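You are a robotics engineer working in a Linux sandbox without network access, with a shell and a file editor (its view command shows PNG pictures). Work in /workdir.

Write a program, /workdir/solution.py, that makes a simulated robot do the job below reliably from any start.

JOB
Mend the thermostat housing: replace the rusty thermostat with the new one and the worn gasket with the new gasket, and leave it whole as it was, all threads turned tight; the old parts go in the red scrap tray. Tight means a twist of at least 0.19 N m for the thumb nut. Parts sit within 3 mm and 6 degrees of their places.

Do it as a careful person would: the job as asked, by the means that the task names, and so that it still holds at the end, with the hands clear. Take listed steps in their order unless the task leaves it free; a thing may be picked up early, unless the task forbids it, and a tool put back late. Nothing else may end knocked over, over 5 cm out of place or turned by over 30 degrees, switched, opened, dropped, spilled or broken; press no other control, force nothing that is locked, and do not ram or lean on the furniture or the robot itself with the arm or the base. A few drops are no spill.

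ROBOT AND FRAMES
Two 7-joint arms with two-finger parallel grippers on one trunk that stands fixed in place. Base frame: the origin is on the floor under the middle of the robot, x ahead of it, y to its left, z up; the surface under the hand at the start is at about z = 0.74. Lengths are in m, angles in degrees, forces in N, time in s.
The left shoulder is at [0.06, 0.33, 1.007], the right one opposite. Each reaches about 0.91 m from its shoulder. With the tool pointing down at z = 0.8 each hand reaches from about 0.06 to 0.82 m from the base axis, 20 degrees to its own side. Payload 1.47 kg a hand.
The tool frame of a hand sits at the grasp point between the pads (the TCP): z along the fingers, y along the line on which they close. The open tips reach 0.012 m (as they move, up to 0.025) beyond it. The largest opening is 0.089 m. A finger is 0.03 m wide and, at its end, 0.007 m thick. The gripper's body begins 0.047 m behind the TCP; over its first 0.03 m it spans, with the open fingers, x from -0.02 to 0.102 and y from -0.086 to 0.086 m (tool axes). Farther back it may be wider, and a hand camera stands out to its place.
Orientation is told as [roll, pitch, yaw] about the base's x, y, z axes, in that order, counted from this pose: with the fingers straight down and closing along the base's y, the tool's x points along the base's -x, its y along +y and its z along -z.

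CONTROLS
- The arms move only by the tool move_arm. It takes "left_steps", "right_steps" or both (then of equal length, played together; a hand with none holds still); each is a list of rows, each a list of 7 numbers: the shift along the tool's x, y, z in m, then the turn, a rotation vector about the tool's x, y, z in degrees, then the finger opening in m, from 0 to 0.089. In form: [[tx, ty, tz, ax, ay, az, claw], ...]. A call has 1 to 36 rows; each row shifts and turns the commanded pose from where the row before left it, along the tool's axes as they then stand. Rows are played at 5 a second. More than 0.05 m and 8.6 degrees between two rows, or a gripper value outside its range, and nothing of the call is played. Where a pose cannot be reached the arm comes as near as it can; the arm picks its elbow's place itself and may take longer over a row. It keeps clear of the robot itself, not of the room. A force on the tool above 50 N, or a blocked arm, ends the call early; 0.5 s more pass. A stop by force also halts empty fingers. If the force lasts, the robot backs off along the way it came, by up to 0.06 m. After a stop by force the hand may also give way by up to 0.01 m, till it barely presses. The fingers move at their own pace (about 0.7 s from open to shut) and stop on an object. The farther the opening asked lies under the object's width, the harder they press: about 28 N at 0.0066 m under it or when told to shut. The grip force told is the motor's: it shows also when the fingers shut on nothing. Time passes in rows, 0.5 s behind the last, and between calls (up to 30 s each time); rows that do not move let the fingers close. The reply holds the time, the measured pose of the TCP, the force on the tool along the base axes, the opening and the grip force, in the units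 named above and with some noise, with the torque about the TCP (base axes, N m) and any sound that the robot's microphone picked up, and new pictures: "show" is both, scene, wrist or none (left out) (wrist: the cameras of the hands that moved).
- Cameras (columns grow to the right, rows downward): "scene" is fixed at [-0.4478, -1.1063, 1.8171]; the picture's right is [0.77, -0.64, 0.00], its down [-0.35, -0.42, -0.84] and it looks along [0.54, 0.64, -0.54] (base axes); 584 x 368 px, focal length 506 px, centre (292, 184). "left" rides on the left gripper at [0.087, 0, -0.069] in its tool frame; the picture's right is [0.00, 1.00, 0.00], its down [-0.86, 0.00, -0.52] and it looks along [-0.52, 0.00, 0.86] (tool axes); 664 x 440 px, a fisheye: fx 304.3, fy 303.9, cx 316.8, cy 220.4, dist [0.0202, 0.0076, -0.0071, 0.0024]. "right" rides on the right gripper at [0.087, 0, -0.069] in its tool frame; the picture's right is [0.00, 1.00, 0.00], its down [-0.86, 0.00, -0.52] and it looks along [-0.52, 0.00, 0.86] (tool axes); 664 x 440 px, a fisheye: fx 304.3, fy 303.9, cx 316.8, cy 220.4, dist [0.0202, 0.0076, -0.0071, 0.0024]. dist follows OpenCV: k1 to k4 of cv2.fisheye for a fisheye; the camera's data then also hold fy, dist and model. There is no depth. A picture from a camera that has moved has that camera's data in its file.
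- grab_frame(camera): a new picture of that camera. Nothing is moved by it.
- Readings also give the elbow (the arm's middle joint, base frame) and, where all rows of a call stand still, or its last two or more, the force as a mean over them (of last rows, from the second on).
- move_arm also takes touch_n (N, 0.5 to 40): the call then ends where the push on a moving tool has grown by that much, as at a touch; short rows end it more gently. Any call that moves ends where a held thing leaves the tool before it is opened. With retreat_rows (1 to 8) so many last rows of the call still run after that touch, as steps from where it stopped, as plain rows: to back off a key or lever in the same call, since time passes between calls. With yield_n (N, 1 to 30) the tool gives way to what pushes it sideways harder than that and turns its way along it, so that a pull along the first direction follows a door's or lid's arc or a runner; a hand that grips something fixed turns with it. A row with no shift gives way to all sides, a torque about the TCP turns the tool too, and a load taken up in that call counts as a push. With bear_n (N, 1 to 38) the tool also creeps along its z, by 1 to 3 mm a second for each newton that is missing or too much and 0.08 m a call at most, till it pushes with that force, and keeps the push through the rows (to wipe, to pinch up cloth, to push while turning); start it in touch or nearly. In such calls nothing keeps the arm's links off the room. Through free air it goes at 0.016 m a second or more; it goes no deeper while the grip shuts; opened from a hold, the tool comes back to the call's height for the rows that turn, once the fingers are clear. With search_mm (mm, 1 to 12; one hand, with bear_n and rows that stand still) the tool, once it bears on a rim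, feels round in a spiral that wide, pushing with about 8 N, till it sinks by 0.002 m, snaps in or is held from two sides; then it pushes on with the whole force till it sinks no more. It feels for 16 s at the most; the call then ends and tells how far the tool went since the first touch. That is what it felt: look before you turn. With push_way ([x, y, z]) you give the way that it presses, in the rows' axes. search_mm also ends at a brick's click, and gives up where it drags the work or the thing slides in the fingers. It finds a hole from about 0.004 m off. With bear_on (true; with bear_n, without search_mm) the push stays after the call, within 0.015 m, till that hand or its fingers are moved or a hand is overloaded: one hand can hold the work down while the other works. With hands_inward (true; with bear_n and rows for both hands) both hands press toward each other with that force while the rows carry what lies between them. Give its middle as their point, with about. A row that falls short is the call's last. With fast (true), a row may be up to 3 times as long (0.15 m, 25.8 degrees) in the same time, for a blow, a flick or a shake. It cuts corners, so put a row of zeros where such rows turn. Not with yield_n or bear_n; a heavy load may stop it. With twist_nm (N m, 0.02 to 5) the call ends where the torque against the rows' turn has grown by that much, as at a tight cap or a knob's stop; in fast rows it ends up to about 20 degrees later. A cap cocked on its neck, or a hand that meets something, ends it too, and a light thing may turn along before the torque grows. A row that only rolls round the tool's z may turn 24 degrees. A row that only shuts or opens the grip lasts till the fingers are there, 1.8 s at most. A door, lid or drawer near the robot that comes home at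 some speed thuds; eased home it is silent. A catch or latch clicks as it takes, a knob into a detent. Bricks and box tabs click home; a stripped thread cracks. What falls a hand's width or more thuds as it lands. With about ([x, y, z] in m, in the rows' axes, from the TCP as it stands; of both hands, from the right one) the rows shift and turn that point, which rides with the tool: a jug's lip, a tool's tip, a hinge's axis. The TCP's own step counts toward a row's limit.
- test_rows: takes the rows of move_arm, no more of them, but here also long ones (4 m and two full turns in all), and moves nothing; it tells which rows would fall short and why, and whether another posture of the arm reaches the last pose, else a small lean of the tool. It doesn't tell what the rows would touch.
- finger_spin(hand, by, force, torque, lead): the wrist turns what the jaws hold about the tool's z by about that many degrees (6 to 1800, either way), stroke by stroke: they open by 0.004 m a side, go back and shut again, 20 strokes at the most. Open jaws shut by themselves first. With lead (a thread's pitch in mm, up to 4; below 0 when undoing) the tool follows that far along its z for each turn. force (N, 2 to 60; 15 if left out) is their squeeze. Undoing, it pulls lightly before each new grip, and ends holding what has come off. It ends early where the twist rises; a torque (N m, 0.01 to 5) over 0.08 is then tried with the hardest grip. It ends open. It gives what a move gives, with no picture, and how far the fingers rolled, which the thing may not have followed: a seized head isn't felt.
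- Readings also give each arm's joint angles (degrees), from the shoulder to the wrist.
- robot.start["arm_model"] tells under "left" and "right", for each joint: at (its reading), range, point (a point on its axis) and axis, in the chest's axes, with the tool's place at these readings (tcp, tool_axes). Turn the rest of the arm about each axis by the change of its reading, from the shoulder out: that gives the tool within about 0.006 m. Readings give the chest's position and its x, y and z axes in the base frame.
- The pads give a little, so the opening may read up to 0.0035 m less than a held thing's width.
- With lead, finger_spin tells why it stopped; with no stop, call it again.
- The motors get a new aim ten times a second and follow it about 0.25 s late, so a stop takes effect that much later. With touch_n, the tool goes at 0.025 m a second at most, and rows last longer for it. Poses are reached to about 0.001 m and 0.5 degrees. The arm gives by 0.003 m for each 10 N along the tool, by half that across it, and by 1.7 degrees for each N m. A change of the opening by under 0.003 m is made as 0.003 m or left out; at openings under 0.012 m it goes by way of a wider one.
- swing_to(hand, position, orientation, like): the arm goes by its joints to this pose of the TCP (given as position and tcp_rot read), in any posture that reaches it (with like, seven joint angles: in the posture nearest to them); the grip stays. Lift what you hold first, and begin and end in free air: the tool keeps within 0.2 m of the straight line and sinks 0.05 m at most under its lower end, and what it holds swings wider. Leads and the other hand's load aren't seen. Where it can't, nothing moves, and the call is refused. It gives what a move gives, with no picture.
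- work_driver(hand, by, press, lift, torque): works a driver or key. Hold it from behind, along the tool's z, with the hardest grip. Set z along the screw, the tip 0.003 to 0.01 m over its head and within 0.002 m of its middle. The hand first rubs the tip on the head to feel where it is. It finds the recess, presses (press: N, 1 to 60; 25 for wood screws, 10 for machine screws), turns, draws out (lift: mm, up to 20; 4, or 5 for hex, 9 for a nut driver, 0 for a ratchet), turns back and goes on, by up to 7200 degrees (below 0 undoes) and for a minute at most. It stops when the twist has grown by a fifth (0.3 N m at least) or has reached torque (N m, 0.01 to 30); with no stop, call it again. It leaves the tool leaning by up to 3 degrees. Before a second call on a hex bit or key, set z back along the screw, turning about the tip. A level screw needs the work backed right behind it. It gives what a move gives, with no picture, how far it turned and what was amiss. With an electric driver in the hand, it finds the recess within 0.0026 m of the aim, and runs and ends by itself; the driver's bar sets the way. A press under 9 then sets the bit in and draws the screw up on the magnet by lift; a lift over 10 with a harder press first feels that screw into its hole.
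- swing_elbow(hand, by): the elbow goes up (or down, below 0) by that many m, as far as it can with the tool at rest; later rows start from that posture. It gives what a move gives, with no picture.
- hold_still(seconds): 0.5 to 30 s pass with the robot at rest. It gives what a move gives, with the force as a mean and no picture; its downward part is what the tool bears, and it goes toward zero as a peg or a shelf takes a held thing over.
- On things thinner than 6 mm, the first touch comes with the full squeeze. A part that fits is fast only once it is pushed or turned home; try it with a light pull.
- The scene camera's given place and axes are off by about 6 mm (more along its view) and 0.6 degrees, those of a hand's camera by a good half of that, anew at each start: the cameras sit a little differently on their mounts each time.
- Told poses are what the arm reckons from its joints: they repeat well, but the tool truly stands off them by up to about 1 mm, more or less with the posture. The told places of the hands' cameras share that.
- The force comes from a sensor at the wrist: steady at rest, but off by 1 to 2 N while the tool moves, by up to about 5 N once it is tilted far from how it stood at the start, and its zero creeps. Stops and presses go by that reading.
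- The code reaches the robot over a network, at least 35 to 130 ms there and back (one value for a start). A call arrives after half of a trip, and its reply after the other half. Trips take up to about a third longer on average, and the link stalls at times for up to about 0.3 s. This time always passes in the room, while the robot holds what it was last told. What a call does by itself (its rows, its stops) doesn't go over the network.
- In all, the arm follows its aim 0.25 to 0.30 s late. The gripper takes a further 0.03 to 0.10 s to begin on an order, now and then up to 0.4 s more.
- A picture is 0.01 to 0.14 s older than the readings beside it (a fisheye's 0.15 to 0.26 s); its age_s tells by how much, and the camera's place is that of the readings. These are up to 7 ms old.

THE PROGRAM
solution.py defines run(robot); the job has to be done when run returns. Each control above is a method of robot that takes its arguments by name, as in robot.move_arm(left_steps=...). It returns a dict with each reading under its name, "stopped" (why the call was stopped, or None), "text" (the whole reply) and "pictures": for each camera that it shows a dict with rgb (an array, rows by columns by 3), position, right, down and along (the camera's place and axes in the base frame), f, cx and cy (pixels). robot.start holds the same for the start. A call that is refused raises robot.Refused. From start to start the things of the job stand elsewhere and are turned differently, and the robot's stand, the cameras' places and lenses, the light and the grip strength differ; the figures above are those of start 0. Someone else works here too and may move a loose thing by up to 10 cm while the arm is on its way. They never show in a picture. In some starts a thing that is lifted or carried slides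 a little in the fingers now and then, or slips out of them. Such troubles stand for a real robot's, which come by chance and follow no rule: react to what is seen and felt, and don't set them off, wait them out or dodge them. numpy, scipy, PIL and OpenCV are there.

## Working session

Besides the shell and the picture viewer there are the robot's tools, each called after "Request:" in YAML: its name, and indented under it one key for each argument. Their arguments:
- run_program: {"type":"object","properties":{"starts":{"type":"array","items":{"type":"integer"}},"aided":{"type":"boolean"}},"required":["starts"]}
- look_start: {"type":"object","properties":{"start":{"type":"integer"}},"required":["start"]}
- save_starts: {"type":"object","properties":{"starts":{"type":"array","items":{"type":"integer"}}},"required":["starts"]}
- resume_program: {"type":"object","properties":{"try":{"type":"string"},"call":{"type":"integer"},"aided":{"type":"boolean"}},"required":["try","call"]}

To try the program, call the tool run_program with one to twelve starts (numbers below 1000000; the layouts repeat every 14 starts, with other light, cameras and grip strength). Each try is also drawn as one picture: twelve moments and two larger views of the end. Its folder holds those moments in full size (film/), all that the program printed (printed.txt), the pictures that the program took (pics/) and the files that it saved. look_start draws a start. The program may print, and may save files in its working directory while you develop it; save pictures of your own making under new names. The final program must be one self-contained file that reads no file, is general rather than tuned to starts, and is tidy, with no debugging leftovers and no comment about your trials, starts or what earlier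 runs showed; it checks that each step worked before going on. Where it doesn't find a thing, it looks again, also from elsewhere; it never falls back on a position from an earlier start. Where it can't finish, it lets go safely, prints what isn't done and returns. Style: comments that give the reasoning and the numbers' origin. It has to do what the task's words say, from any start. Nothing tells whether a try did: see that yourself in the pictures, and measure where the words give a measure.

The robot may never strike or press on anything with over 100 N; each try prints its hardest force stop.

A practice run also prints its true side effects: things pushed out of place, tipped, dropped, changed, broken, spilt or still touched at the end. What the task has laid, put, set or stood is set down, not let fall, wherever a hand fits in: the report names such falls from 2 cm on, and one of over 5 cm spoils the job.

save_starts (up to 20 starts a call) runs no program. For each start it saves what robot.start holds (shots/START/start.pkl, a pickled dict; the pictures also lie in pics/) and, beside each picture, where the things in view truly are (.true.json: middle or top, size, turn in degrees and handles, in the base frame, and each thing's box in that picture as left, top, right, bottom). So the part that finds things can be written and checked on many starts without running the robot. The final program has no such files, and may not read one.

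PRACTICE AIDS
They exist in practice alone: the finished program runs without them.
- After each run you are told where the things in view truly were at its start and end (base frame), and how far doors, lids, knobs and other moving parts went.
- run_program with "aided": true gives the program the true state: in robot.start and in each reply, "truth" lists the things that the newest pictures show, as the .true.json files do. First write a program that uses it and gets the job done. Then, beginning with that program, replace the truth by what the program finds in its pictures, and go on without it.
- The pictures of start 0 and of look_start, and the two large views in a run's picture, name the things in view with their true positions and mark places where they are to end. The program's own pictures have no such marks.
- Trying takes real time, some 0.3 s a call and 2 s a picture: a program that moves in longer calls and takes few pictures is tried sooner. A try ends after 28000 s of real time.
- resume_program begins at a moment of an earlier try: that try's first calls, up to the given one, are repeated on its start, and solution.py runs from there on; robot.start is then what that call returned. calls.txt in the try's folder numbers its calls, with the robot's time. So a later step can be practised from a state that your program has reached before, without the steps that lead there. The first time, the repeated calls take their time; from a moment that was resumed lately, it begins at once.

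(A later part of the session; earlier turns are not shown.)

Request:
run_program:
  starts: [1,2,3,4,5,6,7,8,9,10,11,12]
  aided: true

```text
start 1: the program ran to its end; ended at 686 s after 298 calls; force stops 0; side effects: none; picture: runs/029_start1/film.png
truly, at the start (base frame, m): new thermostat middle [0.668, -0.269, 0.763], turned -130.0 degrees; new gasket middle [0.605, -0.451, 0.758], turned 163.0 degrees; water outlet middle [0.6, -0.03, 0.855], turned -90.0 degrees; thumb nut middle [0.595, 0.024, 0.834], turned -90.0 degrees; thumb nut middle [0.595, -0.084, 0.834], turned -90.0 degrees; worn gasket middle [0.595, -0.03, 0.81], turned -90.0 degrees; red scrap tray top [0.586, 0.217, 0.744], turned -69.0 degrees; red scrap tray middle [0.586, 0.217, 0.752], turned -69.0 degrees
truly, at the end (base frame, m): new thermostat middle [0.596, -0.029, 0.798], turned -90.0 degrees; new gasket middle [0.595, -0.03, 0.81], turned 89.0 degrees; water outlet middle [0.42, -0.124, 0.763], turned -23.0 degrees; thumb nut middle [0.46, 0.09, 0.756], turned 94.0 degrees; thumb nut middle [0.455, -0.153, 0.756], turned 71.0 degrees; rusty thermostat middle [0.592, 0.294, 0.767], turned -39.0 degrees; worn gasket middle [0.604, 0.193, 0.75], turned -69.0 degrees; red scrap tray top [0.586, 0.217, 0.744], turned -69.0 degrees; belt pulley middle [0.467, -0.43, 0.749], turned -92.0 degrees
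(injected) water outlet
water outlet: it slipped out of the fingers; trying again
(injected) water outlet
water outlet: it slipped out of the fingers; trying again
(injected) water outlet
water outlet: it slipped out of the fingers; trying again
(injected) water outlet
water outlet: it slipped out of the fingers; trying again
Stopped, because the water outlet is out of reach. Not done: fit the water outlet; fit the left thumb nut; fit the right thumb nut; make sure that the left thumb nut is tight; make sure that the right thumb nut is tight.

start 2: the program ran to its end; ended at 355 s after 171 calls; force stops 0; side effects: none; picture: runs/029_start2/film.png
truly, at the start (base frame, m): new thermostat middle [0.466, -0.072, 0.763], turned -80.0 degrees; new gasket middle [0.661, -0.432, 0.756], turned -80.0 degrees; water outlet middle [0.65, 0.02, 0.855], turned -90.0 degrees; thumb nut middle [0.645, 0.074, 0.834], turned -90.0 degrees; thumb nut middle [0.645, -0.034, 0.834], turned -90.0 degrees; worn gasket middle [0.645, 0.02, 0.81], turned -90.0 degrees; red scrap tray top [0.777, 0.227, 0.744], turned -84.0 degrees; drilled block middle [0.625, -0.19, 0.756], turned -90.0 degrees; belt pulley middle [0.517, -0.38, 0.749], turned -92.0 degrees
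truly, at the end (base frame, m): new thermostat middle [0.466, -0.072, 0.763], turned -80.0 degrees; new gasket middle [0.661, -0.432, 0.756], turned -80.0 degrees; water outlet middle [0.454, 0.05, 0.787], turned -90.0 degrees; thumb nut middle [0.499, 0.15, 0.756], turned 111.0 degrees; thumb nut middle [0.51, -0.171, 0.756], turned 125.0 degrees; rusty thermostat middle [0.645, 0.02, 0.798], turned -90.0 degrees; worn gasket middle [0.688, 0.096, 0.777], turned -85.0 degrees; red scrap tray top [0.778, 0.227, 0.744], turned -84.0 degrees; belt pulley middle [0.517, -0.38, 0.749], turned -92.0 degrees
(injected) worn gasket
worn gasket: it slipped out of the fingers; trying again
Stopped, because the worn gasket is out of reach. Not done: scrap the worn gasket; scrap the rusty thermostat; fit the new thermostat; fit the new gasket; fit the water outlet; fit the left thumb nut; fit the right thumb nut; make sure that the left thumb nut is tight; make sure that the right thumb nut is tight.

start 3: the program ran to its end; ended at 243 s after 92 calls; force stops 0; side effects: none; picture: runs/029_start3/film.png
truly, at the start (base frame, m): new thermostat middle [0.647, -0.119, 0.763], turned -93.0 degrees; new gasket middle [0.344, -0.305, 0.756], turned 22.0 degrees; water outlet middle [0.55, -0.03, 0.855], turned -90.0 degrees; thumb nut middle [0.545, 0.024, 0.834], turned -90.0 degrees; thumb nut middle [0.545, -0.084, 0.834], turned -90.0 degrees; worn gasket middle [0.545, -0.03, 0.81], turned -90.0 degrees; red scrap tray top [0.575, 0.211, 0.744], turned -126.0 degrees; red scrap tray middle [0.575, 0.211, 0.752], turned -126.0 degrees; drilled block middle [0.525, -0.24, 0.756], turned -90.0 degrees
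truly, at the end (base frame, m): new thermostat middle [0.647, -0.119, 0.763], turned -93.0 degrees; new gasket middle [0.344, -0.305, 0.756], turned 22.0 degrees; water outlet middle [0.55, -0.03, 0.855], turned -90.0 degrees; thumb nut middle [0.522, 0.024, 0.764], turned -33.0 degrees; thumb nut middle [0.545, -0.084, 0.834], turned -90.0 degrees; worn gasket middle [0.545, -0.03, 0.81], turned -90.0 degrees; red scrap tray top [0.575, 0.211, 0.744], turned -126.0 degrees; belt pulley middle [0.302, -0.341, 0.749], turned -93.0 degrees; ribbed board middle [0.54, -0.405, 0.748], turned -90.0 degrees
(injected) left thumb nut
left thumb nut: it slipped out of the fingers; trying again
Stopped, because the left thumb nut is out of reach. Not done: take off the left thumb nut; take off the right thumb nut; take off the water outlet; scrap the worn gasket; scrap the rusty thermostat; fit the new thermostat; fit the new gasket; fit the water outlet; fit the left thumb nut; fit the right thumb nut; make sure that the left thumb nut is tight; make sure that the right thumb nut is tight.

start 4: the program ran to its end; ended at 1117 s after 523 calls; force stops 0; side effects: none; picture: runs/029_start4/film.png
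truly, at the start (base frame, m): new thermostat middle [0.485, 0.088, 0.763], turned -166.0 degrees; new gasket middle [0.628, -0.265, 0.757], turned -63.0 degrees; water outlet middle [0.6, 0.17, 0.855], turned -90.0 degrees; thumb nut middle [0.595, 0.224, 0.834], turned -90.0 degrees; thumb nut middle [0.595, 0.116, 0.834], turned -90.0 degrees; worn gasket middle [0.595, 0.17, 0.81], turned -90.0 degrees; red scrap tray top [0.562, 0.42, 0.744], turned -50.0 degrees; belt pulley middle [0.467, -0.23, 0.749], turned -92.0 degrees; drilled block middle [0.575, -0.04, 0.756], turned -90.0 degrees; red scrap tray middle [0.562, 0.42, 0.752], turned -50.0 degrees
truly, at the end (base frame, m): new gasket middle [0.595, 0.169, 0.81], turned -90.0 degrees; water outlet middle [0.6, 0.171, 0.855], turned -90.0 degrees; thumb nut middle [0.595, 0.224, 0.834], turned 27.0 degrees; thumb nut middle [0.595, 0.116, 0.834], turned 63.0 degrees; rusty thermostat middle [0.495, 0.455, 0.767], turned -51.0 degrees; worn gasket middle [0.582, 0.398, 0.75], turned -50.0 degrees; red scrap tray top [0.562, 0.42, 0.744], turned -50.0 degrees; red scrap tray middle [0.562, 0.42, 0.752], turned -50.0 degrees; belt pulley middle [0.467, -0.23, 0.749], turned -92.0 degrees
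(injected) worn gasket
worn gasket: it slipped out of the fingers; trying again
(injected) rusty thermostat
rusty thermostat: it slipped out of the fingers; trying again
new thermostat: it slipped out of the fingers; trying again
(injected) new thermostat
new thermostat: it slipped out of the fingers; trying again
(injected) new gasket
new gasket: it slipped out of the fingers; trying again
The housing is mended.

start 5: the program ran to its end; ended at 1110 s after 524 calls; force stops 0; side effects: none; picture: runs/029_start5/film.png
truly, at the start (base frame, m): new thermostat middle [0.611, -0.226, 0.763], turned -79.0 degrees; new gasket middle [0.596, -0.473, 0.757], turned 90.0 degrees; water outlet middle [0.55, -0.03, 0.855], turned -90.0 degrees; thumb nut middle [0.545, 0.024, 0.834], turned -90.0 degrees; thumb nut middle [0.545, -0.084, 0.834], turned -90.0 degrees; worn gasket middle [0.545, -0.03, 0.81], turned -90.0 degrees; red scrap tray top [0.61, 0.243, 0.744], turned -72.0 degrees
truly, at the end (base frame, m): new gasket middle [0.545, -0.03, 0.81], turned -90.0 degrees; water outlet middle [0.55, -0.03, 0.855], turned -90.0 degrees; thumb nut middle [0.545, 0.024, 0.834], turned 101.0 degrees; thumb nut middle [0.545, -0.084, 0.834], turned 60.0 degrees; rusty thermostat middle [0.559, 0.303, 0.767], turned -72.0 degrees; worn gasket middle [0.619, 0.217, 0.75], turned -72.0 degrees; red scrap tray top [0.61, 0.243, 0.744], turned -72.0 degrees; belt pulley middle [0.417, -0.43, 0.749], turned -92.0 degrees; ribbed board middle [0.555, -0.417, 0.748], turned -60.0 degrees
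(injected) water outlet
water outlet: it slipped out of the fingers; trying again
(injected) water outlet
water outlet: it slipped out of the fingers; trying again
(injected) water outlet
water outlet: it slipped out of the fingers; trying again
(injected) worn gasket
worn gasket: it slipped out of the fingers; trying again
(injected) worn gasket
worn gasket: it slipped out of the fingers; trying again
new thermostat: it has been moved; trying again
new thermostat: the fingers missed it; trying again
The housing is mended.

start 6: the program ran to its end; ended at 581 s after 261 calls; force stops 0; side effects: none; picture: runs/029_start6/film.png
truly, at the start (base frame, m): new thermostat middle [0.466, 0.053, 0.763], turned 147.0 degrees; new gasket middle [0.678, -0.242, 0.757], turned 103.0 degrees; water outlet middle [0.65, 0.17, 0.855], turned -90.0 degrees; thumb nut middle [0.645, 0.224, 0.834], turned -90.0 degrees; thumb nut middle [0.645, 0.116, 0.834], turned -90.0 degrees; worn gasket middle [0.645, 0.17, 0.81], turned -90.0 degrees; red scrap tray top [0.751, 0.452, 0.744], turned -121.0 degrees
truly, at the end (base frame, m): new thermostat middle [0.466, 0.053, 0.763], turned 147.0 degrees; new gasket middle [0.678, -0.242, 0.757], turned 103.0 degrees; water outlet middle [0.472, 0.191, 0.787], turned -60.0 degrees; thumb nut middle [0.5, 0.3, 0.756], turned 105.0 degrees; thumb nut middle [0.52, -0.04, 0.756], turned 66.0 degrees; rusty thermostat middle [0.645, 0.17, 0.798], turned -90.0 degrees; worn gasket middle [0.49, 0.65, 0.746], turned 0.0 degrees; red scrap tray top [0.751, 0.452, 0.744], turned -121.0 degrees
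(injected) worn gasket
worn gasket: it slipped out of the fingers; trying again
(injected) worn gasket
worn gasket: it slipped out of the fingers; trying again
(injected) worn gasket
worn gasket: it slipped out of the fingers; trying again
worn gasket: something lies where it was to go; trying again
worn gasket: the arm was stopped on its way; trying again
worn gasket: the arm was stopped on its way; trying again
worn gasket: the arm was stopped on its way; trying again
worn gasket: the arm was stopped on its way; trying again
worn gasket: the arm was stopped on its way; trying again
worn gasket: the arm was stopped on its way; trying again
worn gasket: the arm was stopped on its way; trying again
worn gasket: the arm was stopped on its way; trying again
worn gasket: the arm was stopped on its way; trying again
worn gasket: the arm was stopped on its way; trying again
Stopped, because all tries with the worn gasket failed. Not done: scrap the worn gasket; scrap the rusty thermostat; fit the new thermostat; fit the new gasket; fit the water outlet; fit the left thumb nut; fit the right thumb nut; make sure that the left thumb nut is tight; make sure that the right thumb nut is tight.

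start 7: the program ran to its end; ended at 1242 s after 654 calls; force stops 0; side effects: none; picture: runs/029_start7/film.png
truly, at the start (base frame, m): new thermostat middle [0.501, 0.038, 0.763], turned 118.0 degrees; new gasket middle [0.761, -0.246, 0.757], turned 158.0 degrees; water outlet middle [0.65, 0.17, 0.855], turned -90.0 degrees; thumb nut middle [0.645, 0.224, 0.834], turned -90.0 degrees; thumb nut middle [0.645, 0.116, 0.834], turned -90.0 degrees; worn gasket middle [0.645, 0.17, 0.81], turned -90.0 degrees; red scrap tray top [0.76, 0.404, 0.744], turned -112.0 degrees; belt pulley middle [0.517, -0.23, 0.749], turned -92.0 degrees; drilled block middle [0.625, -0.04, 0.756], turned -90.0 degrees
truly, at the end (base frame, m): new gasket middle [0.645, 0.171, 0.81], turned 90.0 degrees; water outlet middle [0.65, 0.171, 0.855], turned -90.0 degrees; thumb nut middle [0.645, 0.224, 0.834], turned -73.0 degrees; thumb nut middle [0.645, 0.116, 0.834], turned 58.0 degrees; rusty thermostat middle [0.758, 0.478, 0.767], turned -142.0 degrees; worn gasket middle [0.757, 0.375, 0.75], turned -112.0 degrees; red scrap tray top [0.76, 0.404, 0.744], turned -112.0 degrees
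(injected) rusty thermostat
rusty thermostat: it slipped out of the fingers; trying again
(injected) new thermostat
new thermostat: it slipped out of the fingers; trying again
(injected) new thermostat
new thermostat: it slipped out of the fingers; trying again
new gasket: it has been moved; trying again
(injected) new gasket
new gasket: it slipped out of the fingers; trying again
(injected) new gasket
new gasket: it slipped out of the fingers; trying again
The housing is mended.

start 8: the program ran to its end; ended at 875 s after 445 calls; force stops 0; side effects: none; picture: runs/029_start8/film.png
truly, at the start (base frame, m): new thermostat middle [0.41, -0.084, 0.763], turned -2.0 degrees; new gasket middle [0.733, -0.364, 0.755], turned -59.0 degrees; water outlet middle [0.6, 0.07, 0.855], turned -90.0 degrees; thumb nut middle [0.595, 0.124, 0.834], turned -90.0 degrees; thumb nut middle [0.595, 0.016, 0.834], turned -90.0 degrees; worn gasket middle [0.595, 0.07, 0.81], turned -90.0 degrees; red scrap tray top [0.603, 0.318, 0.744], turned -77.0 degrees; drilled block middle [0.575, -0.14, 0.756], turned -90.0 degrees; red scrap tray middle [0.603, 0.318, 0.752], turned -77.0 degrees; belt pulley middle [0.467, -0.33, 0.749], turned -92.0 degrees
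truly, at the end (base frame, m): new gasket middle [0.595, 0.07, 0.81], turned -90.0 degrees; water outlet middle [0.6, 0.071, 0.855], turned -90.0 degrees; thumb nut middle [0.595, 0.124, 0.834], turned -67.0 degrees; thumb nut middle [0.595, 0.016, 0.834], turned -30.0 degrees; worn gasket middle [0.611, 0.292, 0.75], turned -77.0 degrees; red scrap tray top [0.603, 0.318, 0.744], turned -77.0 degrees; belt pulley middle [0.467, -0.33, 0.749], turned -92.0 degrees
(injected) water outlet
water outlet: something lies where it was to go; trying again
(injected) worn gasket
worn gasket: it slipped out of the fingers; trying again
(injected) water outlet
water outlet: it slipped out of the fingers; trying again
The housing is mended.

start 9: the program ran to its end; ended at 435 s after 184 calls; force stops 0; side effects: none; picture: runs/029_start9/film.png
truly, at the start (base frame, m): new thermostat middle [0.485, -0.355, 0.763], turned 122.0 degrees; new gasket middle [0.542, -0.5, 0.762], turned 105.0 degrees; water outlet middle [0.6, -0.03, 0.855], turned -90.0 degrees; thumb nut middle [0.595, 0.024, 0.834], turned -90.0 degrees; thumb nut middle [0.595, -0.084, 0.834], turned -90.0 degrees; worn gasket middle [0.595, -0.03, 0.81], turned -90.0 degrees; red scrap tray top [0.664, 0.199, 0.744], turned -54.0 degrees; drilled block middle [0.575, -0.24, 0.756], turned -90.0 degrees; belt pulley middle [0.495, -0.5, 0.749], turned -69.0 degrees
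truly, at the end (base frame, m): new thermostat middle [0.485, -0.355, 0.763], turned 122.0 degrees; new gasket middle [0.542, -0.5, 0.762], turned 105.0 degrees; water outlet middle [0.464, 0.14, 0.763], turned -156.0 degrees; thumb nut middle [0.432, 0.118, 0.752], turned 71.0 degrees; thumb nut middle [0.46, -0.151, 0.756], turned 18.0 degrees; rusty thermostat middle [0.595, -0.03, 0.798], turned -90.0 degrees; worn gasket middle [0.595, -0.03, 0.81], turned -90.0 degrees; red scrap tray top [0.664, 0.199, 0.744], turned -54.0 degrees; belt pulley middle [0.495, -0.5, 0.749], turned -69.0 degrees; ribbed board middle [0.597, -0.427, 0.748], turned -66.0 degrees
(injected) right thumb nut
right thumb nut: it slipped out of the fingers; trying again
(injected) water outlet
water outlet: it slipped out of the fingers; trying again
Stopped, because the water outlet is out of reach. Not done: take off the water outlet; scrap the worn gasket; scrap the rusty thermostat; fit the new thermostat; fit the new gasket; fit the water outlet; fit the left thumb nut; fit the right thumb nut; make sure that the left thumb nut is tight; make sure that the right thumb nut is tight.

start 10: the program ran to its end; ended at 375 s after 169 calls; force stops 0; side effects: none; picture: runs/029_start10/film.png
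truly, at the start (base frame, m): new thermostat middle [0.799, 0.015, 0.763], turned 4.0 degrees; new gasket middle [0.737, -0.276, 0.762], turned -70.0 degrees; water outlet middle [0.7, 0.12, 0.855], turned -90.0 degrees; thumb nut middle [0.695, 0.174, 0.834], turned -90.0 degrees; thumb nut middle [0.695, 0.066, 0.834], turned -90.0 degrees; worn gasket middle [0.695, 0.12, 0.81], turned -90.0 degrees; red scrap tray top [0.638, 0.387, 0.744], turned -100.0 degrees
truly, at the end (base frame, m): new thermostat middle [0.799, 0.015, 0.763], turned 4.0 degrees; new gasket middle [0.737, -0.276, 0.762], turned -70.0 degrees; water outlet middle [0.856, 0.112, 0.763], turned -90.0 degrees; thumb nut middle [0.56, 0.0, 0.756], turned 125.0 degrees; rusty thermostat middle [0.695, 0.12, 0.798], turned -90.0 degrees; worn gasket middle [0.695, 0.119, 0.81], turned -90.0 degrees; red scrap tray top [0.638, 0.387, 0.744], turned -100.0 degrees
(injected) left thumb nut
left thumb nut: it slipped out of the fingers; trying again
water outlet: it slipped out of the fingers; trying again
Stopped, because the water outlet is out of reach. Not done: take off the water outlet; scrap the worn gasket; scrap the rusty thermostat; fit the new thermostat; fit the new gasket; fit the water outlet; fit the left thumb nut; fit the right thumb nut; make sure that the left thumb nut is tight; make sure that the right thumb nut is tight.

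start 11: the program ran to its end; ended at 831 s after 419 calls; force stops 0; side effects: none; picture: runs/029_start11/film.png
truly, at the start (base frame, m): new thermostat middle [0.426, -0.1, 0.763], turned -71.0 degrees; new gasket middle [0.556, -0.389, 0.757], turned 34.0 degrees; water outlet middle [0.6, 0.02, 0.855], turned -90.0 degrees; thumb nut middle [0.595, 0.074, 0.834], turned -90.0 degrees; thumb nut middle [0.595, -0.034, 0.834], turned -90.0 degrees; worn gasket middle [0.595, 0.02, 0.81], turned -90.0 degrees; red scrap tray top [0.484, 0.298, 0.744], turned -59.0 degrees
truly, at the end (base frame, m): new thermostat middle [0.595, 0.02, 0.798], turned -89.0 degrees; new gasket middle [0.595, 0.021, 0.81], turned 90.0 degrees; water outlet middle [0.6, 0.02, 0.855], turned -90.0 degrees; thumb nut middle [0.595, 0.074, 0.834], turned 19.0 degrees; thumb nut middle [0.595, -0.034, 0.834], turned 91.0 degrees; rusty thermostat middle [0.474, 0.373, 0.767], turned -28.0 degrees; worn gasket middle [0.493, 0.271, 0.75], turned -59.0 degrees; red scrap tray top [0.484, 0.298, 0.744], turned -59.0 degrees; belt pulley middle [0.467, -0.38, 0.749], turned -92.0 degrees; red scrap tray middle [0.484, 0.298, 0.752], turned -59.0 degrees
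(injected) water outlet
water outlet: it slipped out of the fingers; trying again
The housing is mended.

start 12: the program ran to its end; ended at 1167 s after 550 calls; force stops 0; side effects: none; picture: runs/029_start12/film.png
truly, at the start (base frame, m): new thermostat middle [0.449, 0.012, 0.763], turned -144.0 degrees; new gasket middle [0.802, -0.241, 0.757], turned 39.0 degrees; water outlet middle [0.7, 0.17, 0.855], turned -90.0 degrees; thumb nut middle [0.695, 0.224, 0.834], turned -90.0 degrees; thumb nut middle [0.695, 0.116, 0.834], turned -90.0 degrees; worn gasket middle [0.695, 0.17, 0.81], turned -90.0 degrees; red scrap tray top [0.643, 0.434, 0.744], turned -104.0 degrees; belt pulley middle [0.567, -0.23, 0.749], turned -92.0 degrees; drilled block middle [0.675, -0.04, 0.756], turned -90.0 degrees
truly, at the end (base frame, m): new gasket middle [0.695, 0.169, 0.81], turned 90.0 degrees; water outlet middle [0.699, 0.17, 0.855], turned -90.0 degrees; thumb nut middle [0.695, 0.224, 0.834], turned -63.0 degrees; thumb nut middle [0.695, 0.116, 0.834], turned -160.0 degrees; rusty thermostat middle [0.689, 0.494, 0.767], turned -45.0 degrees; worn gasket middle [0.64, 0.398, 0.75], turned -105.0 degrees; red scrap tray top [0.643, 0.434, 0.744], turned -104.0 degrees
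(injected) left thumb nut
left thumb nut: it slipped out of the fingers; trying again
(injected) worn gasket
worn gasket: it slipped out of the fingers; trying again
(injected) worn gasket
worn gasket: it slipped out of the fingers; trying again
(injected) new thermostat
new thermostat: it slipped out of the fingers; trying again
new gasket: it slipped out of the fingers; trying again
(injected) new gasket
new gasket: it slipped out of the fingers; trying again
The housing is mended.
```

```bash
cd /workdir; cat dev/lg.sh; for s in 1 2 3 9 10; do echo "=== $s"; ls runs/029_start$s | tail -12 | tr '\n' ' '; grep -n "INJECT\|!!!\|PICK\|STAND_UP\|SET_DOWN" runs/029_start$s/log.txt | tail -8; tail -14 runs/029_start$s/log.txt | cut -c1-200; done
```

```text
#!/bin/bash
# summary of a log: only headings, fits and stops
grep -E "^[A-Z!]|fit |held|study|TEXT|STOP" /workdir/runs/$1/log.txt | sed -E 's/ rot\[[^]]*\]//; s/ a\[[^]]*\]//; s/STOP stopped in row ([0-9]+) \((left|right) hand\)?/STOP r\1/; s/ +/ /g; s/\[ /[/g; s/truth-est/T/' | cut -c1-${2:-150}
=== 1
275r.pkl 291r.pkl 293r.pkl 295r.pkl 297r.pkl calls.txt film film.png log.txt pics printed.txt solution.py 370:INJECT water outlet
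373:!!! Mishap insert it slipped out of the fingers
392:STAND_UP water outlet
393:PICK water outlet ('right', 'waist', 'tool tilt 39', 'goal', array([ 448., -304.,  779.]), 'tilt 114')
407:SET_DOWN water outlet
409:INJECT water outlet
412:!!! Mishap set_down it slipped out of the fingers
430:!!! Trouble stand_up the water outlet is out of reach
  293  653.6 r 1r d[0. 0. 0.] a[0. 0. 0.] show=wrist -> [ 485.9 -130.9  959.8] rot[  0.2   0.1 -65. ] w88.4 F[-0.8 -0.6 -0.5] m-0.5 T0.00 J7 -90 
      fit water outlet q0.30 l0.30 s0.30 [573.2   7.  787.9] yaw 23.6 tilt 0.0 | truth-est [-153.2 -131.   -24.9] yaw 67 tilt 115
      fit water outlet q0.48 l0.45 s0.46 [ 418.8 -124.4  760.1] yaw -73.5 tilt 114.1 | truth-est [1.2 0.4 2.9] yaw 67 tilt 115
  294  671.7 r swing_to  -> [ 419.3 -124.6  923.7] rot[ -0.2   0.  119.9] w88.4 F[-0.8 -0.8 -0.5] T-0.01 J7 90 
  295  672.5 r 1r d[0. 0. 0.] a[0. 0. 0.] show=wrist -> [ 419.4 -124.5  923.7] rot[ -0.2   0.  119.9] w88.4 F[-0.7 -1.  -0.4] m-0.6 T-0.01 J7 89 
  296  676.9 r swing_to  -> [ 418.7 -124.1  923.7] rot[ -0.1   0.1 -60.3] w88.4 F[-0.9 -0.8 -0.7] T0.00 J7 -90 
  297  677.7 r 1r d[0. 0. 0.] a[0. 0. 0.] show=wrist -> [ 418.7 -124.1  923.7] rot[ -0.1   0.1 -60.4] w88.4 F[-0.7 -0.8 -0.3] m-0.6 T0.00 J7 -90 
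      fit water outlet q0.13 l0.20 s0.16 [ 426.9 -119.3  788. ] yaw -143.7 tilt 0.0 | truth-est [ -6.9  -4.7 -25. ] yaw 67 tilt 115
      fit water outlet q0.47 l0.54 s0.50 [ 419.1 -124.1  758.9] yaw -74.1 tilt 114.7 | truth-est [0.9 0.1 4.1] yaw 67 tilt 115
!!! Trouble stand_up the water outlet is out of reach
FREE_HAND
PARK
  298  686.4 r swing_to  -> [ 299.3 -460.3 1080. ] rot[  0.2   0.1 -90.2] w88.4 F[-0.5 -0.7 -0.5] T-0.01 J7 -118 
END real 1011 cpu 122
=== 2
149l.pkl 164l.pkl 166l.pkl 168l.pkl 170l.pkl calls.txt film film.png log.txt pics printed.txt solution.py 84:PICK right thumb nut ('left', 0, 'tool tilt 0', 'goal', array([ 510., -170.,  740.]), 'tilt 0')
140:SET_DOWN right thumb nut
154:PICK water outlet ('left', 0, 'tool tilt 0', 'goal', array([450.,  50., 740.]), 'tilt 0')
168:SET_DOWN water outlet
183:PICK worn gasket ('left', 0, 'tool tilt 0', 'goal', array([775., 255., 744.]), 'tilt 0')
198:SET_DOWN worn gasket
199:INJECT worn gasket
202:!!! Mishap set_down it slipped out of the fingers
  165  324.6 l swing_to  -> [701.1 120.7 959.9] rot[   0.     0.  -108.2] w88.9 F[ 0.2 -0.6 -0.3] T-0.01 J7 89 
  166  325.4 l 1r d[0. 0. 0.] a[0. 0. 0.] show=wrist -> [701.1 120.6 959.8] rot[   0.     0.  -108.2] w88.9 F[ 0.2 -0.5 -0.2] m-0.2 T-0.01 J7 89 
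      fit worn gasket q0.47 l0.56 s0.51 [685.5  93.7 769.3] yaw 0.3 tilt 21.6 | truth-est [2.5 2.3 7.7] yaw 5 tilt 37
      fit worn gasket q0.78 l0.68 s0.72 [688.5  97.4 776.8] yaw -6.0 tilt 37.2 | truth-est [-0.5 -1.4  0.2] yaw 5 tilt 37
  167  337.4 l swing_to  -> [688.3  97.2 925.7] rot[ 0.  -0.2 69.7] w88.9 F[ 0.3 -0.6 -0.3] T-0.01 J7 -89 
  168  338.2 l 1r d[0. 0. 0.] a[0. 0. 0.] show=wrist -> [688.4  97.4 925.5] rot[ 0.  -0.2 69.7] w88.9 F[ 0.3 -0.4 -0.4] m-0.3 T0.00 J7 -89 
  169  342.6 l swing_to  -> [688.4  97.6 925.9] rot[   0.1   -0.1 -110.2] w88.9 F[ 0.1 -0.2 -0.4] T-0.02 J7 89 
  170  343.4 l 1r d[0. 0. 0.] a[0. 0. 0.] show=wrist -> [688.5  97.7 925.9] rot[   0.1   -0.1 -110.2] w88.9 F[ 0.1 -0.4 -0.4] m-0.3 T-0.02 J7 89 
      fit worn gasket q0.40 l0.53 s0.46 [684.6  93.3 768.4] yaw 1.5 tilt 15.7 | truth-est [3.4 2.7 8.6] yaw 5 tilt 37
      fit worn gasket q0.83 l0.64 s0.73 [688.5  97.1 776.5] yaw 174.0 tilt 37.2 | truth-est [-0.5 -1.1  0.5] yaw 5 tilt 37
FREE_HAND
PARK
  171  355.1 l swing_to  -> [ 299.1  460.3 1079.7] rot[-0.1  0.1 89.9] w88.9 F[ 0.3 -0.5 -0.1] T-0.01 J7 -119 
END real 546 cpu 32
=== 3
080l.pkl 083l.pkl 085l.pkl 088l.pkl 091l.pkl calls.txt film film.png log.txt pics printed.txt solution.py 14:PICK left thumb nut ('left', 0, 'tool tilt 0', 'goal', array([410.,  90., 740.]), 'tilt 0')
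67:SET_DOWN left thumb nut
68:INJECT left thumb nut
71:!!! Mishap set_down it slipped out of the fingers
123:STAND_UP left thumb nut
124:!!! Trouble stand_up the left thumb nut is out of reach
   87  224.7 l swing_to  -> [592.7  58.9 885.5] rot[-0.1  0.  63.1] w88.8 F[-0.1  0.   0.2] T0.00 J7 -90 
   88  225.5 l 1r d[0. 0. 0.] a[0. 0. 0.] show=wrist -> [592.5  58.9 885.7] rot[-0.2 -0.1 63. ] w88.8 F[-0.2 -0.1  0. ] m0.1 T-0.01 J7 -90 
   89  230.4 l swing_to  -> [592.7  58.7 896.4] rot[   0.1    0.  -116.9] w88.8 F[ 0.   0.  -0.1] T-0.01 J7 90 
   90  231.4 l swing_to  -> [592.7  59.  836.1] rot[   0.    0. -117.] w88.8 F[-0.2  0.1 -0.1] T-0.01 J7 90 
   91  232.2 l 1r d[0. 0. 0.] a[0. 0. 0.] show=wrist -> [592.8  59.  836. ] rot[   0.1    0.  -117. ] w88.8 F[-0.2 -0.1  0.1] m0.0 T0.00 J7 90 
      fit left thumb nut q0.18 l0.30 s0.24 [588.2  52.7 755.2] yaw 0.0 tilt 0.0 | truth-est [-66.2 -28.7   8.8] yaw 57 tilt 180
      fit left thumb nut q0.11 l0.07 s0.09 [544.9  24.9 833.1] yaw -2.9 tilt 0.1 | truth-est [-22.9  -0.9 -69.1] yaw 57 tilt 180
      fit left thumb nut q0.59 l0.82 s0.70 [590.6  53.6 736.2] yaw -102.5 tilt 94.3 | truth-est [-68.6 -29.6  27.8] yaw 57 tilt 180
STAND_UP left thumb nut
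!!! Trouble stand_up the left thumb nut is out of reach
FREE_HAND
PARK
   92  243.0 l swing_to  -> [ 299.7  459.9 1080.4] rot[-0.2  0.  90. ] w88.8 F[-0.1  0.  -0.2] T-0.01 J7 -118 
END real 376 cpu 47
=== 9
161r.pkl 177l.pkl 179l.pkl 181l.pkl 183l.pkl calls.txt film film.png log.txt pics printed.txt solution.py 164:PICK right thumb nut ('right', 'waist', 'tool tilt 30', 'goal', array([ 460., -150.,  740.]), 'tilt 0')
184:SET_DOWN right thumb nut
200:PICK water outlet ('right', 0, 'tool tilt 0', 'goal', array([410., 240., 740.]), 'tilt 0')
216:SET_DOWN water outlet
217:INJECT water outlet
220:!!! Mishap set_down it slipped out of the fingers
240:STAND_UP water outlet
241:!!! Trouble stand_up the water outlet is out of reach
      fit water outlet q0.34 l0.33 s0.33 [575.3 -87.2 787.8] yaw 26.4 tilt 0.0 | truth-est [-111.3  227.2  -24.8] yaw -66 tilt 115
      fit water outlet q0.57 l0.55 s0.56 [463.4 140.6 761.1] yaw 74.7 tilt 114.5 | truth-est [ 0.6 -0.6  1.9] yaw -66 tilt 115
  180  393.8 l swing_to  -> [463.1 141.  925.3] rot[ 0.   0.  64.6] w88.8 F[ 0.3 -0.2  0.7] T-0.01 J7 -90 
  181  394.6 l 1r d[0. 0. 0.] a[0. 0. 0.] show=wrist -> [463.2 140.9 925.3] rot[ 0.   0.  64.7] w88.8 F[ 0.4 -0.3  0.7] m0.7 T-0.01 J7 -90 
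  182  398.9 l swing_to  -> [463.3 141.  925.2] rot[   0.1    0.  -115.1] w88.8 F[ 0.4 -0.3  0.6] T0.00 J7 90 
  183  399.7 l 1r d[0. 0. 0.] a[0. 0. 0.] show=wrist -> [463.4 141.1 925.2] rot[   0.1    0.  -115.2] w88.8 F[ 0.3 -0.3  0.6] m0.6 T0.00 J7 90 
      fit water outlet q0.14 l0.23 s0.18 [474.7 127.7 788. ] yaw 99.7 tilt 0.0 | truth-est [-10.7  12.3 -25. ] yaw -66 tilt 115
      fit water outlet q0.61 l0.57 s0.59 [463.4 140.8 761.4] yaw 76.2 tilt 115.2 | truth-est [ 0.6 -0.8  1.6] yaw -66 tilt 115
STAND_UP water outlet
!!! Trouble stand_up the water outlet is out of reach
FREE_HAND
PARK
  184  434.6 l swing_to  -> [ 299.7  459.5 1080.1] rot[-0.1  0.  90.1] w88.8 F[ 0.1 -0.2  0.6] T-0.01 J7 -118 
END real 1012 cpu 346
=== 10
152l.pkl 162l.pkl 164l.pkl 166l.pkl 168l.pkl calls.txt film film.png log.txt pics printed.txt solution.py 93:PICK left thumb nut ('left', 'waist', 'tool tilt 20', 'goal', array([510., 240., 740.]), 'tilt 0')
107:SET_DOWN left thumb nut
123:PICK right thumb nut ('left', 0, 'tool tilt 0', 'goal', array([560.,   0., 740.]), 'tilt 0')
177:SET_DOWN right thumb nut
191:PICK water outlet ('left', 0, 'tool tilt 0', 'goal', array([520., 110., 740.]), 'tilt 0')
202:!!! Mishap pick it slipped out of the fingers
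221:STAND_UP water outlet
222:!!! Trouble stand_up the water outlet is out of reach
      fit water outlet q0.32 l0.19 s0.25 [698.7 119.9 855.3] yaw -1.5 tilt 0.0 | truth-est [157.3  -7.9 -92.3] yaw 0 tilt 115
      fit water outlet q0.75 l0.49 s0.60 [856.  112.9 761.2] yaw -153.3 tilt 114.1 | truth-est [ 0.  -0.9  1.8] yaw 0 tilt 115
  165  355.7 l swing_to  -> [792.2 130.2 910.7] rot[-24.    0.1  74.7] w88.9 F[0.1 0.2 0.2] T-0.01 J7 -90 
  166  356.5 l 1r d[0. 0. 0.] a[0. 0. 0.] show=wrist -> [791.8 130.5 910.9] rot[-24.    0.1  74.8] w88.9 F[-0.1  0.   0.1] m0.1 T-0.02 J7 -89 
  167  360.9 l swing_to  -> [791.9 130.8 911.4] rot[  24.     0.1 -105.1] w88.9 F[-0.2  0.  -0.1] T0.00 J7 90 
  168  361.7 l 1r d[0. 0. 0.] a[0. 0. 0.] show=wrist -> [791.7 130.4 911.3] rot[  24.     0.1 -105.2] w88.9 F[-0.2 -0.4  0. ] m-0.0 T0.01 J7 90 
      fit water outlet q0.22 l0.25 s0.24 [876.7 134.6 788. ] yaw -63.1 tilt 0.0 | truth-est [-20.7 -22.6 -25. ] yaw 0 tilt 115
      fit water outlet q0.66 l0.55 s0.60 [857.2 113.  761.4] yaw -155.1 tilt 116.0 | truth-est [-1.2 -1.   1.6] yaw 0 tilt 115
STAND_UP water outlet
!!! Trouble stand_up the water outlet is out of reach
FREE_HAND
PARK
  169  375.3 l swing_to  -> [ 299.4  459.9 1080.2] rot[-0.1  0.  89.8] w88.9 F[ 0.5  0.2 -0.1] T-0.01 J7 -118 
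END real 565 cpu 50
```

```bash
cd /workdir; s=6; grep -n "INJECT\|!!!\|PICK\|STAND_UP\|SET_DOWN" runs/029_start$s/log.txt | tail -48 | head -24; grep -n "STOP" runs/029_start6/log.txt | tail -14 | cut -c1-260; ls runs/029_start6/pics | tail -5; ls runs/029_start6/film
```

```text
14:PICK left thumb nut ('left', 0, 'tool tilt 0', 'goal', array([500., 300., 740.]), 'tilt 0')
68:SET_DOWN left thumb nut
82:PICK right thumb nut ('left', 0, 'tool tilt 0', 'goal', array([520., -40., 740.]), 'tilt 0')
136:SET_DOWN right thumb nut
150:PICK water outlet ('left', 0, 'tool tilt 0', 'goal', array([470., 190., 740.]), 'tilt 0')
162:SET_DOWN water outlet
177:PICK worn gasket ('left', 0, 'tool tilt 0', 'goal', array([740., 426., 744.]), 'tilt 0')
190:INJECT worn gasket
193:!!! Mishap pick it slipped out of the fingers
213:PICK worn gasket ('left', 0, 'tool tilt 0', 'goal', array([740., 426., 744.]), 'tilt 0')
225:SET_DOWN worn gasket
226:INJECT worn gasket
229:!!! Mishap set_down it slipped out of the fingers
247:PICK worn gasket ('left', 0, 'tool tilt 10', 'goal', array([740., 426., 744.]), 'tilt 0')
261:SET_DOWN worn gasket
262:INJECT worn gasket
265:!!! Mishap set_down it slipped out of the fingers
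283:PICK worn gasket ('left', 0, 'tool tilt 2', 'goal', array([763., 477., 744.]), 'tilt 0')
297:SET_DOWN worn gasket
310:!!! Mishap set_down something lies where it was to go
312:SET_DOWN worn gasket
322:!!! Mishap set_down something lies where it was to go
323:SET_DOWN worn gasket
332:!!! Mishap set_down something lies where it was to go
308:  225  495.1 l 10r d[-4.8 -0.2 13.2] a[0. 0. 0.] touch_n=2.5 -> [714.6 506.9 779. ] rot[  1.1  19.9 148.8] w18.0 F[-0.6  0.2  0.7] T0.03 J7 -62 STOP stopped in row 3 (left hand): the force on the tool changed by as much as was asked; the c
320:  231  505.1 l 10r d[-4.7 -0.3 13.2] a[0. 0. 0.] touch_n=2.5 -> [531.2 592.3 775. ] rot[  1.1  19.9 120. ] w18.0 F[-0.6  0.4  0.4] T0.04 J7 -115 STOP stopped in row 3 (left hand): the force on the tool changed by as much as was asked; the c
330:  236  515.6 l 10r d[-15.9  -0.8  44.2] a[0. 0. 0.] touch_n=5 -> [490.6 710.2 775.2] rot[ 1.3 19.6 90.2] w18.0 F[-0.5  0.5  0.8] T0.05 J7 -143 STOP stopped in row 10 (left hand): the force on the tool changed by as much as was asked; the 
335:  238  521.2 l 12r d[-16.   -1.   44.8] a[0. 0. 0.] touch_n=4 -> [491.1 710.2 775.4] rot[ 1.3 19.6 90.2] w18.0 F[-0.4  0.3  0.5] T0.04 J7 -142 STOP stopped in row 12 (left hand): the force on the tool changed by as much as was asked; the 
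354:  251  566.4 l swing_to  -> [497.8 687.6 838.2] rot[ 13.7  22.2 120.6] w29.6 F[-1.   0.5  0.3] T0.08 J7 -113 STOP stopped (left hand): the arm was blocked (hand on something outside); the commanded pose i
358:  252  567.8 l swing_to  -> [497.9 693.3 834.9] rot[  9.1  26.  108.3] w29.6 F[-0.8  0.1  0.4] T0.07 J7 -125 STOP stopped (left hand): the arm was blocked; the commanded pose is now the measured one
362:  253  569.1 l swing_to  -> [499.8 690.9 836.3] rot[  7.4  27.1 104.6] w29.6 F[-0.8  0.3  0. ] T0.08 J7 -128 STOP stopped (left hand): the arm was blocked (hand on something outside); the commanded pose i
366:  254  570.3 l swing_to  -> [501.6 688.7 837.2] rot[  6.4  27.9 102. ] w29.6 F[-0.8  0.2  0.2] T0.09 J7 -130 STOP stopped (left hand): the arm was blocked; the commanded pose is now the measured one
370:  255  571.5 l swing_to  -> [503.7 688.2 836.9] rot[ 4.4 28.4 98.2] w29.6 F[-0.7  2.9 -1.4] T0.07 J7 -134 STOP stopped (left hand): the arm was blocked (hand on something outside); the commanded pose i
374:  256  572.8 l swing_to  -> [504.8 686.5 836.6] rot[ 3.5 28.9 95.8] w29.6 F[-0.5  1.7 -0.4] T0.08 J7 -135 STOP stopped (left hand): the arm was blocked (hand on something outside); the commanded pose i
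378:  257  574.0 l swing_to  -> [506.8 685.8 836.7] rot[ 2.  29.2 93.1] w29.6 F[-0.8  0.3  0.2] T0.08 J7 -138 STOP stopped (left hand): the arm was blocked (hand on something outside); the commanded pose i
382:  258  575.1 l swing_to  -> [507.9 684.8 837. ] rot[ 1.3 29.5 91.5] w29.6 F[-0.8  0.2  0.3] T0.07 J7 -139 STOP stopped (left hand): the arm was blocked (hand on something outside); the commanded pose i
386:  259  576.3 l swing_to  -> [509.3 682.4 838.3] rot[ 0.4 30.1 89.3] w29.6 F[-0.6  2.1  0.1] T0.09 J7 -141 STOP stopped (left hand): the arm was blocked (hand on something outside); the commanded pose i
390:  260  578.3 l swing_to  -> [511.8 670.4 837.1] rot[-0.3 30.1 88.2] w29.6 F[-0.9  0.5  0.4] T0.08 J7 -141 STOP stopped (left hand): the arm was blocked (hand on something outside); the commanded pose i
290_left.png
293_left.json
293_left.png
295_left.json
295_left.png
00_0s.png
01_31s.png
02_55s.png
03_88s.png
04_111s.png
05_141s.png
06_181s.png
07_226s.png
08_282s.png
09_392s.png
10_485s.png
11_581s.png
```

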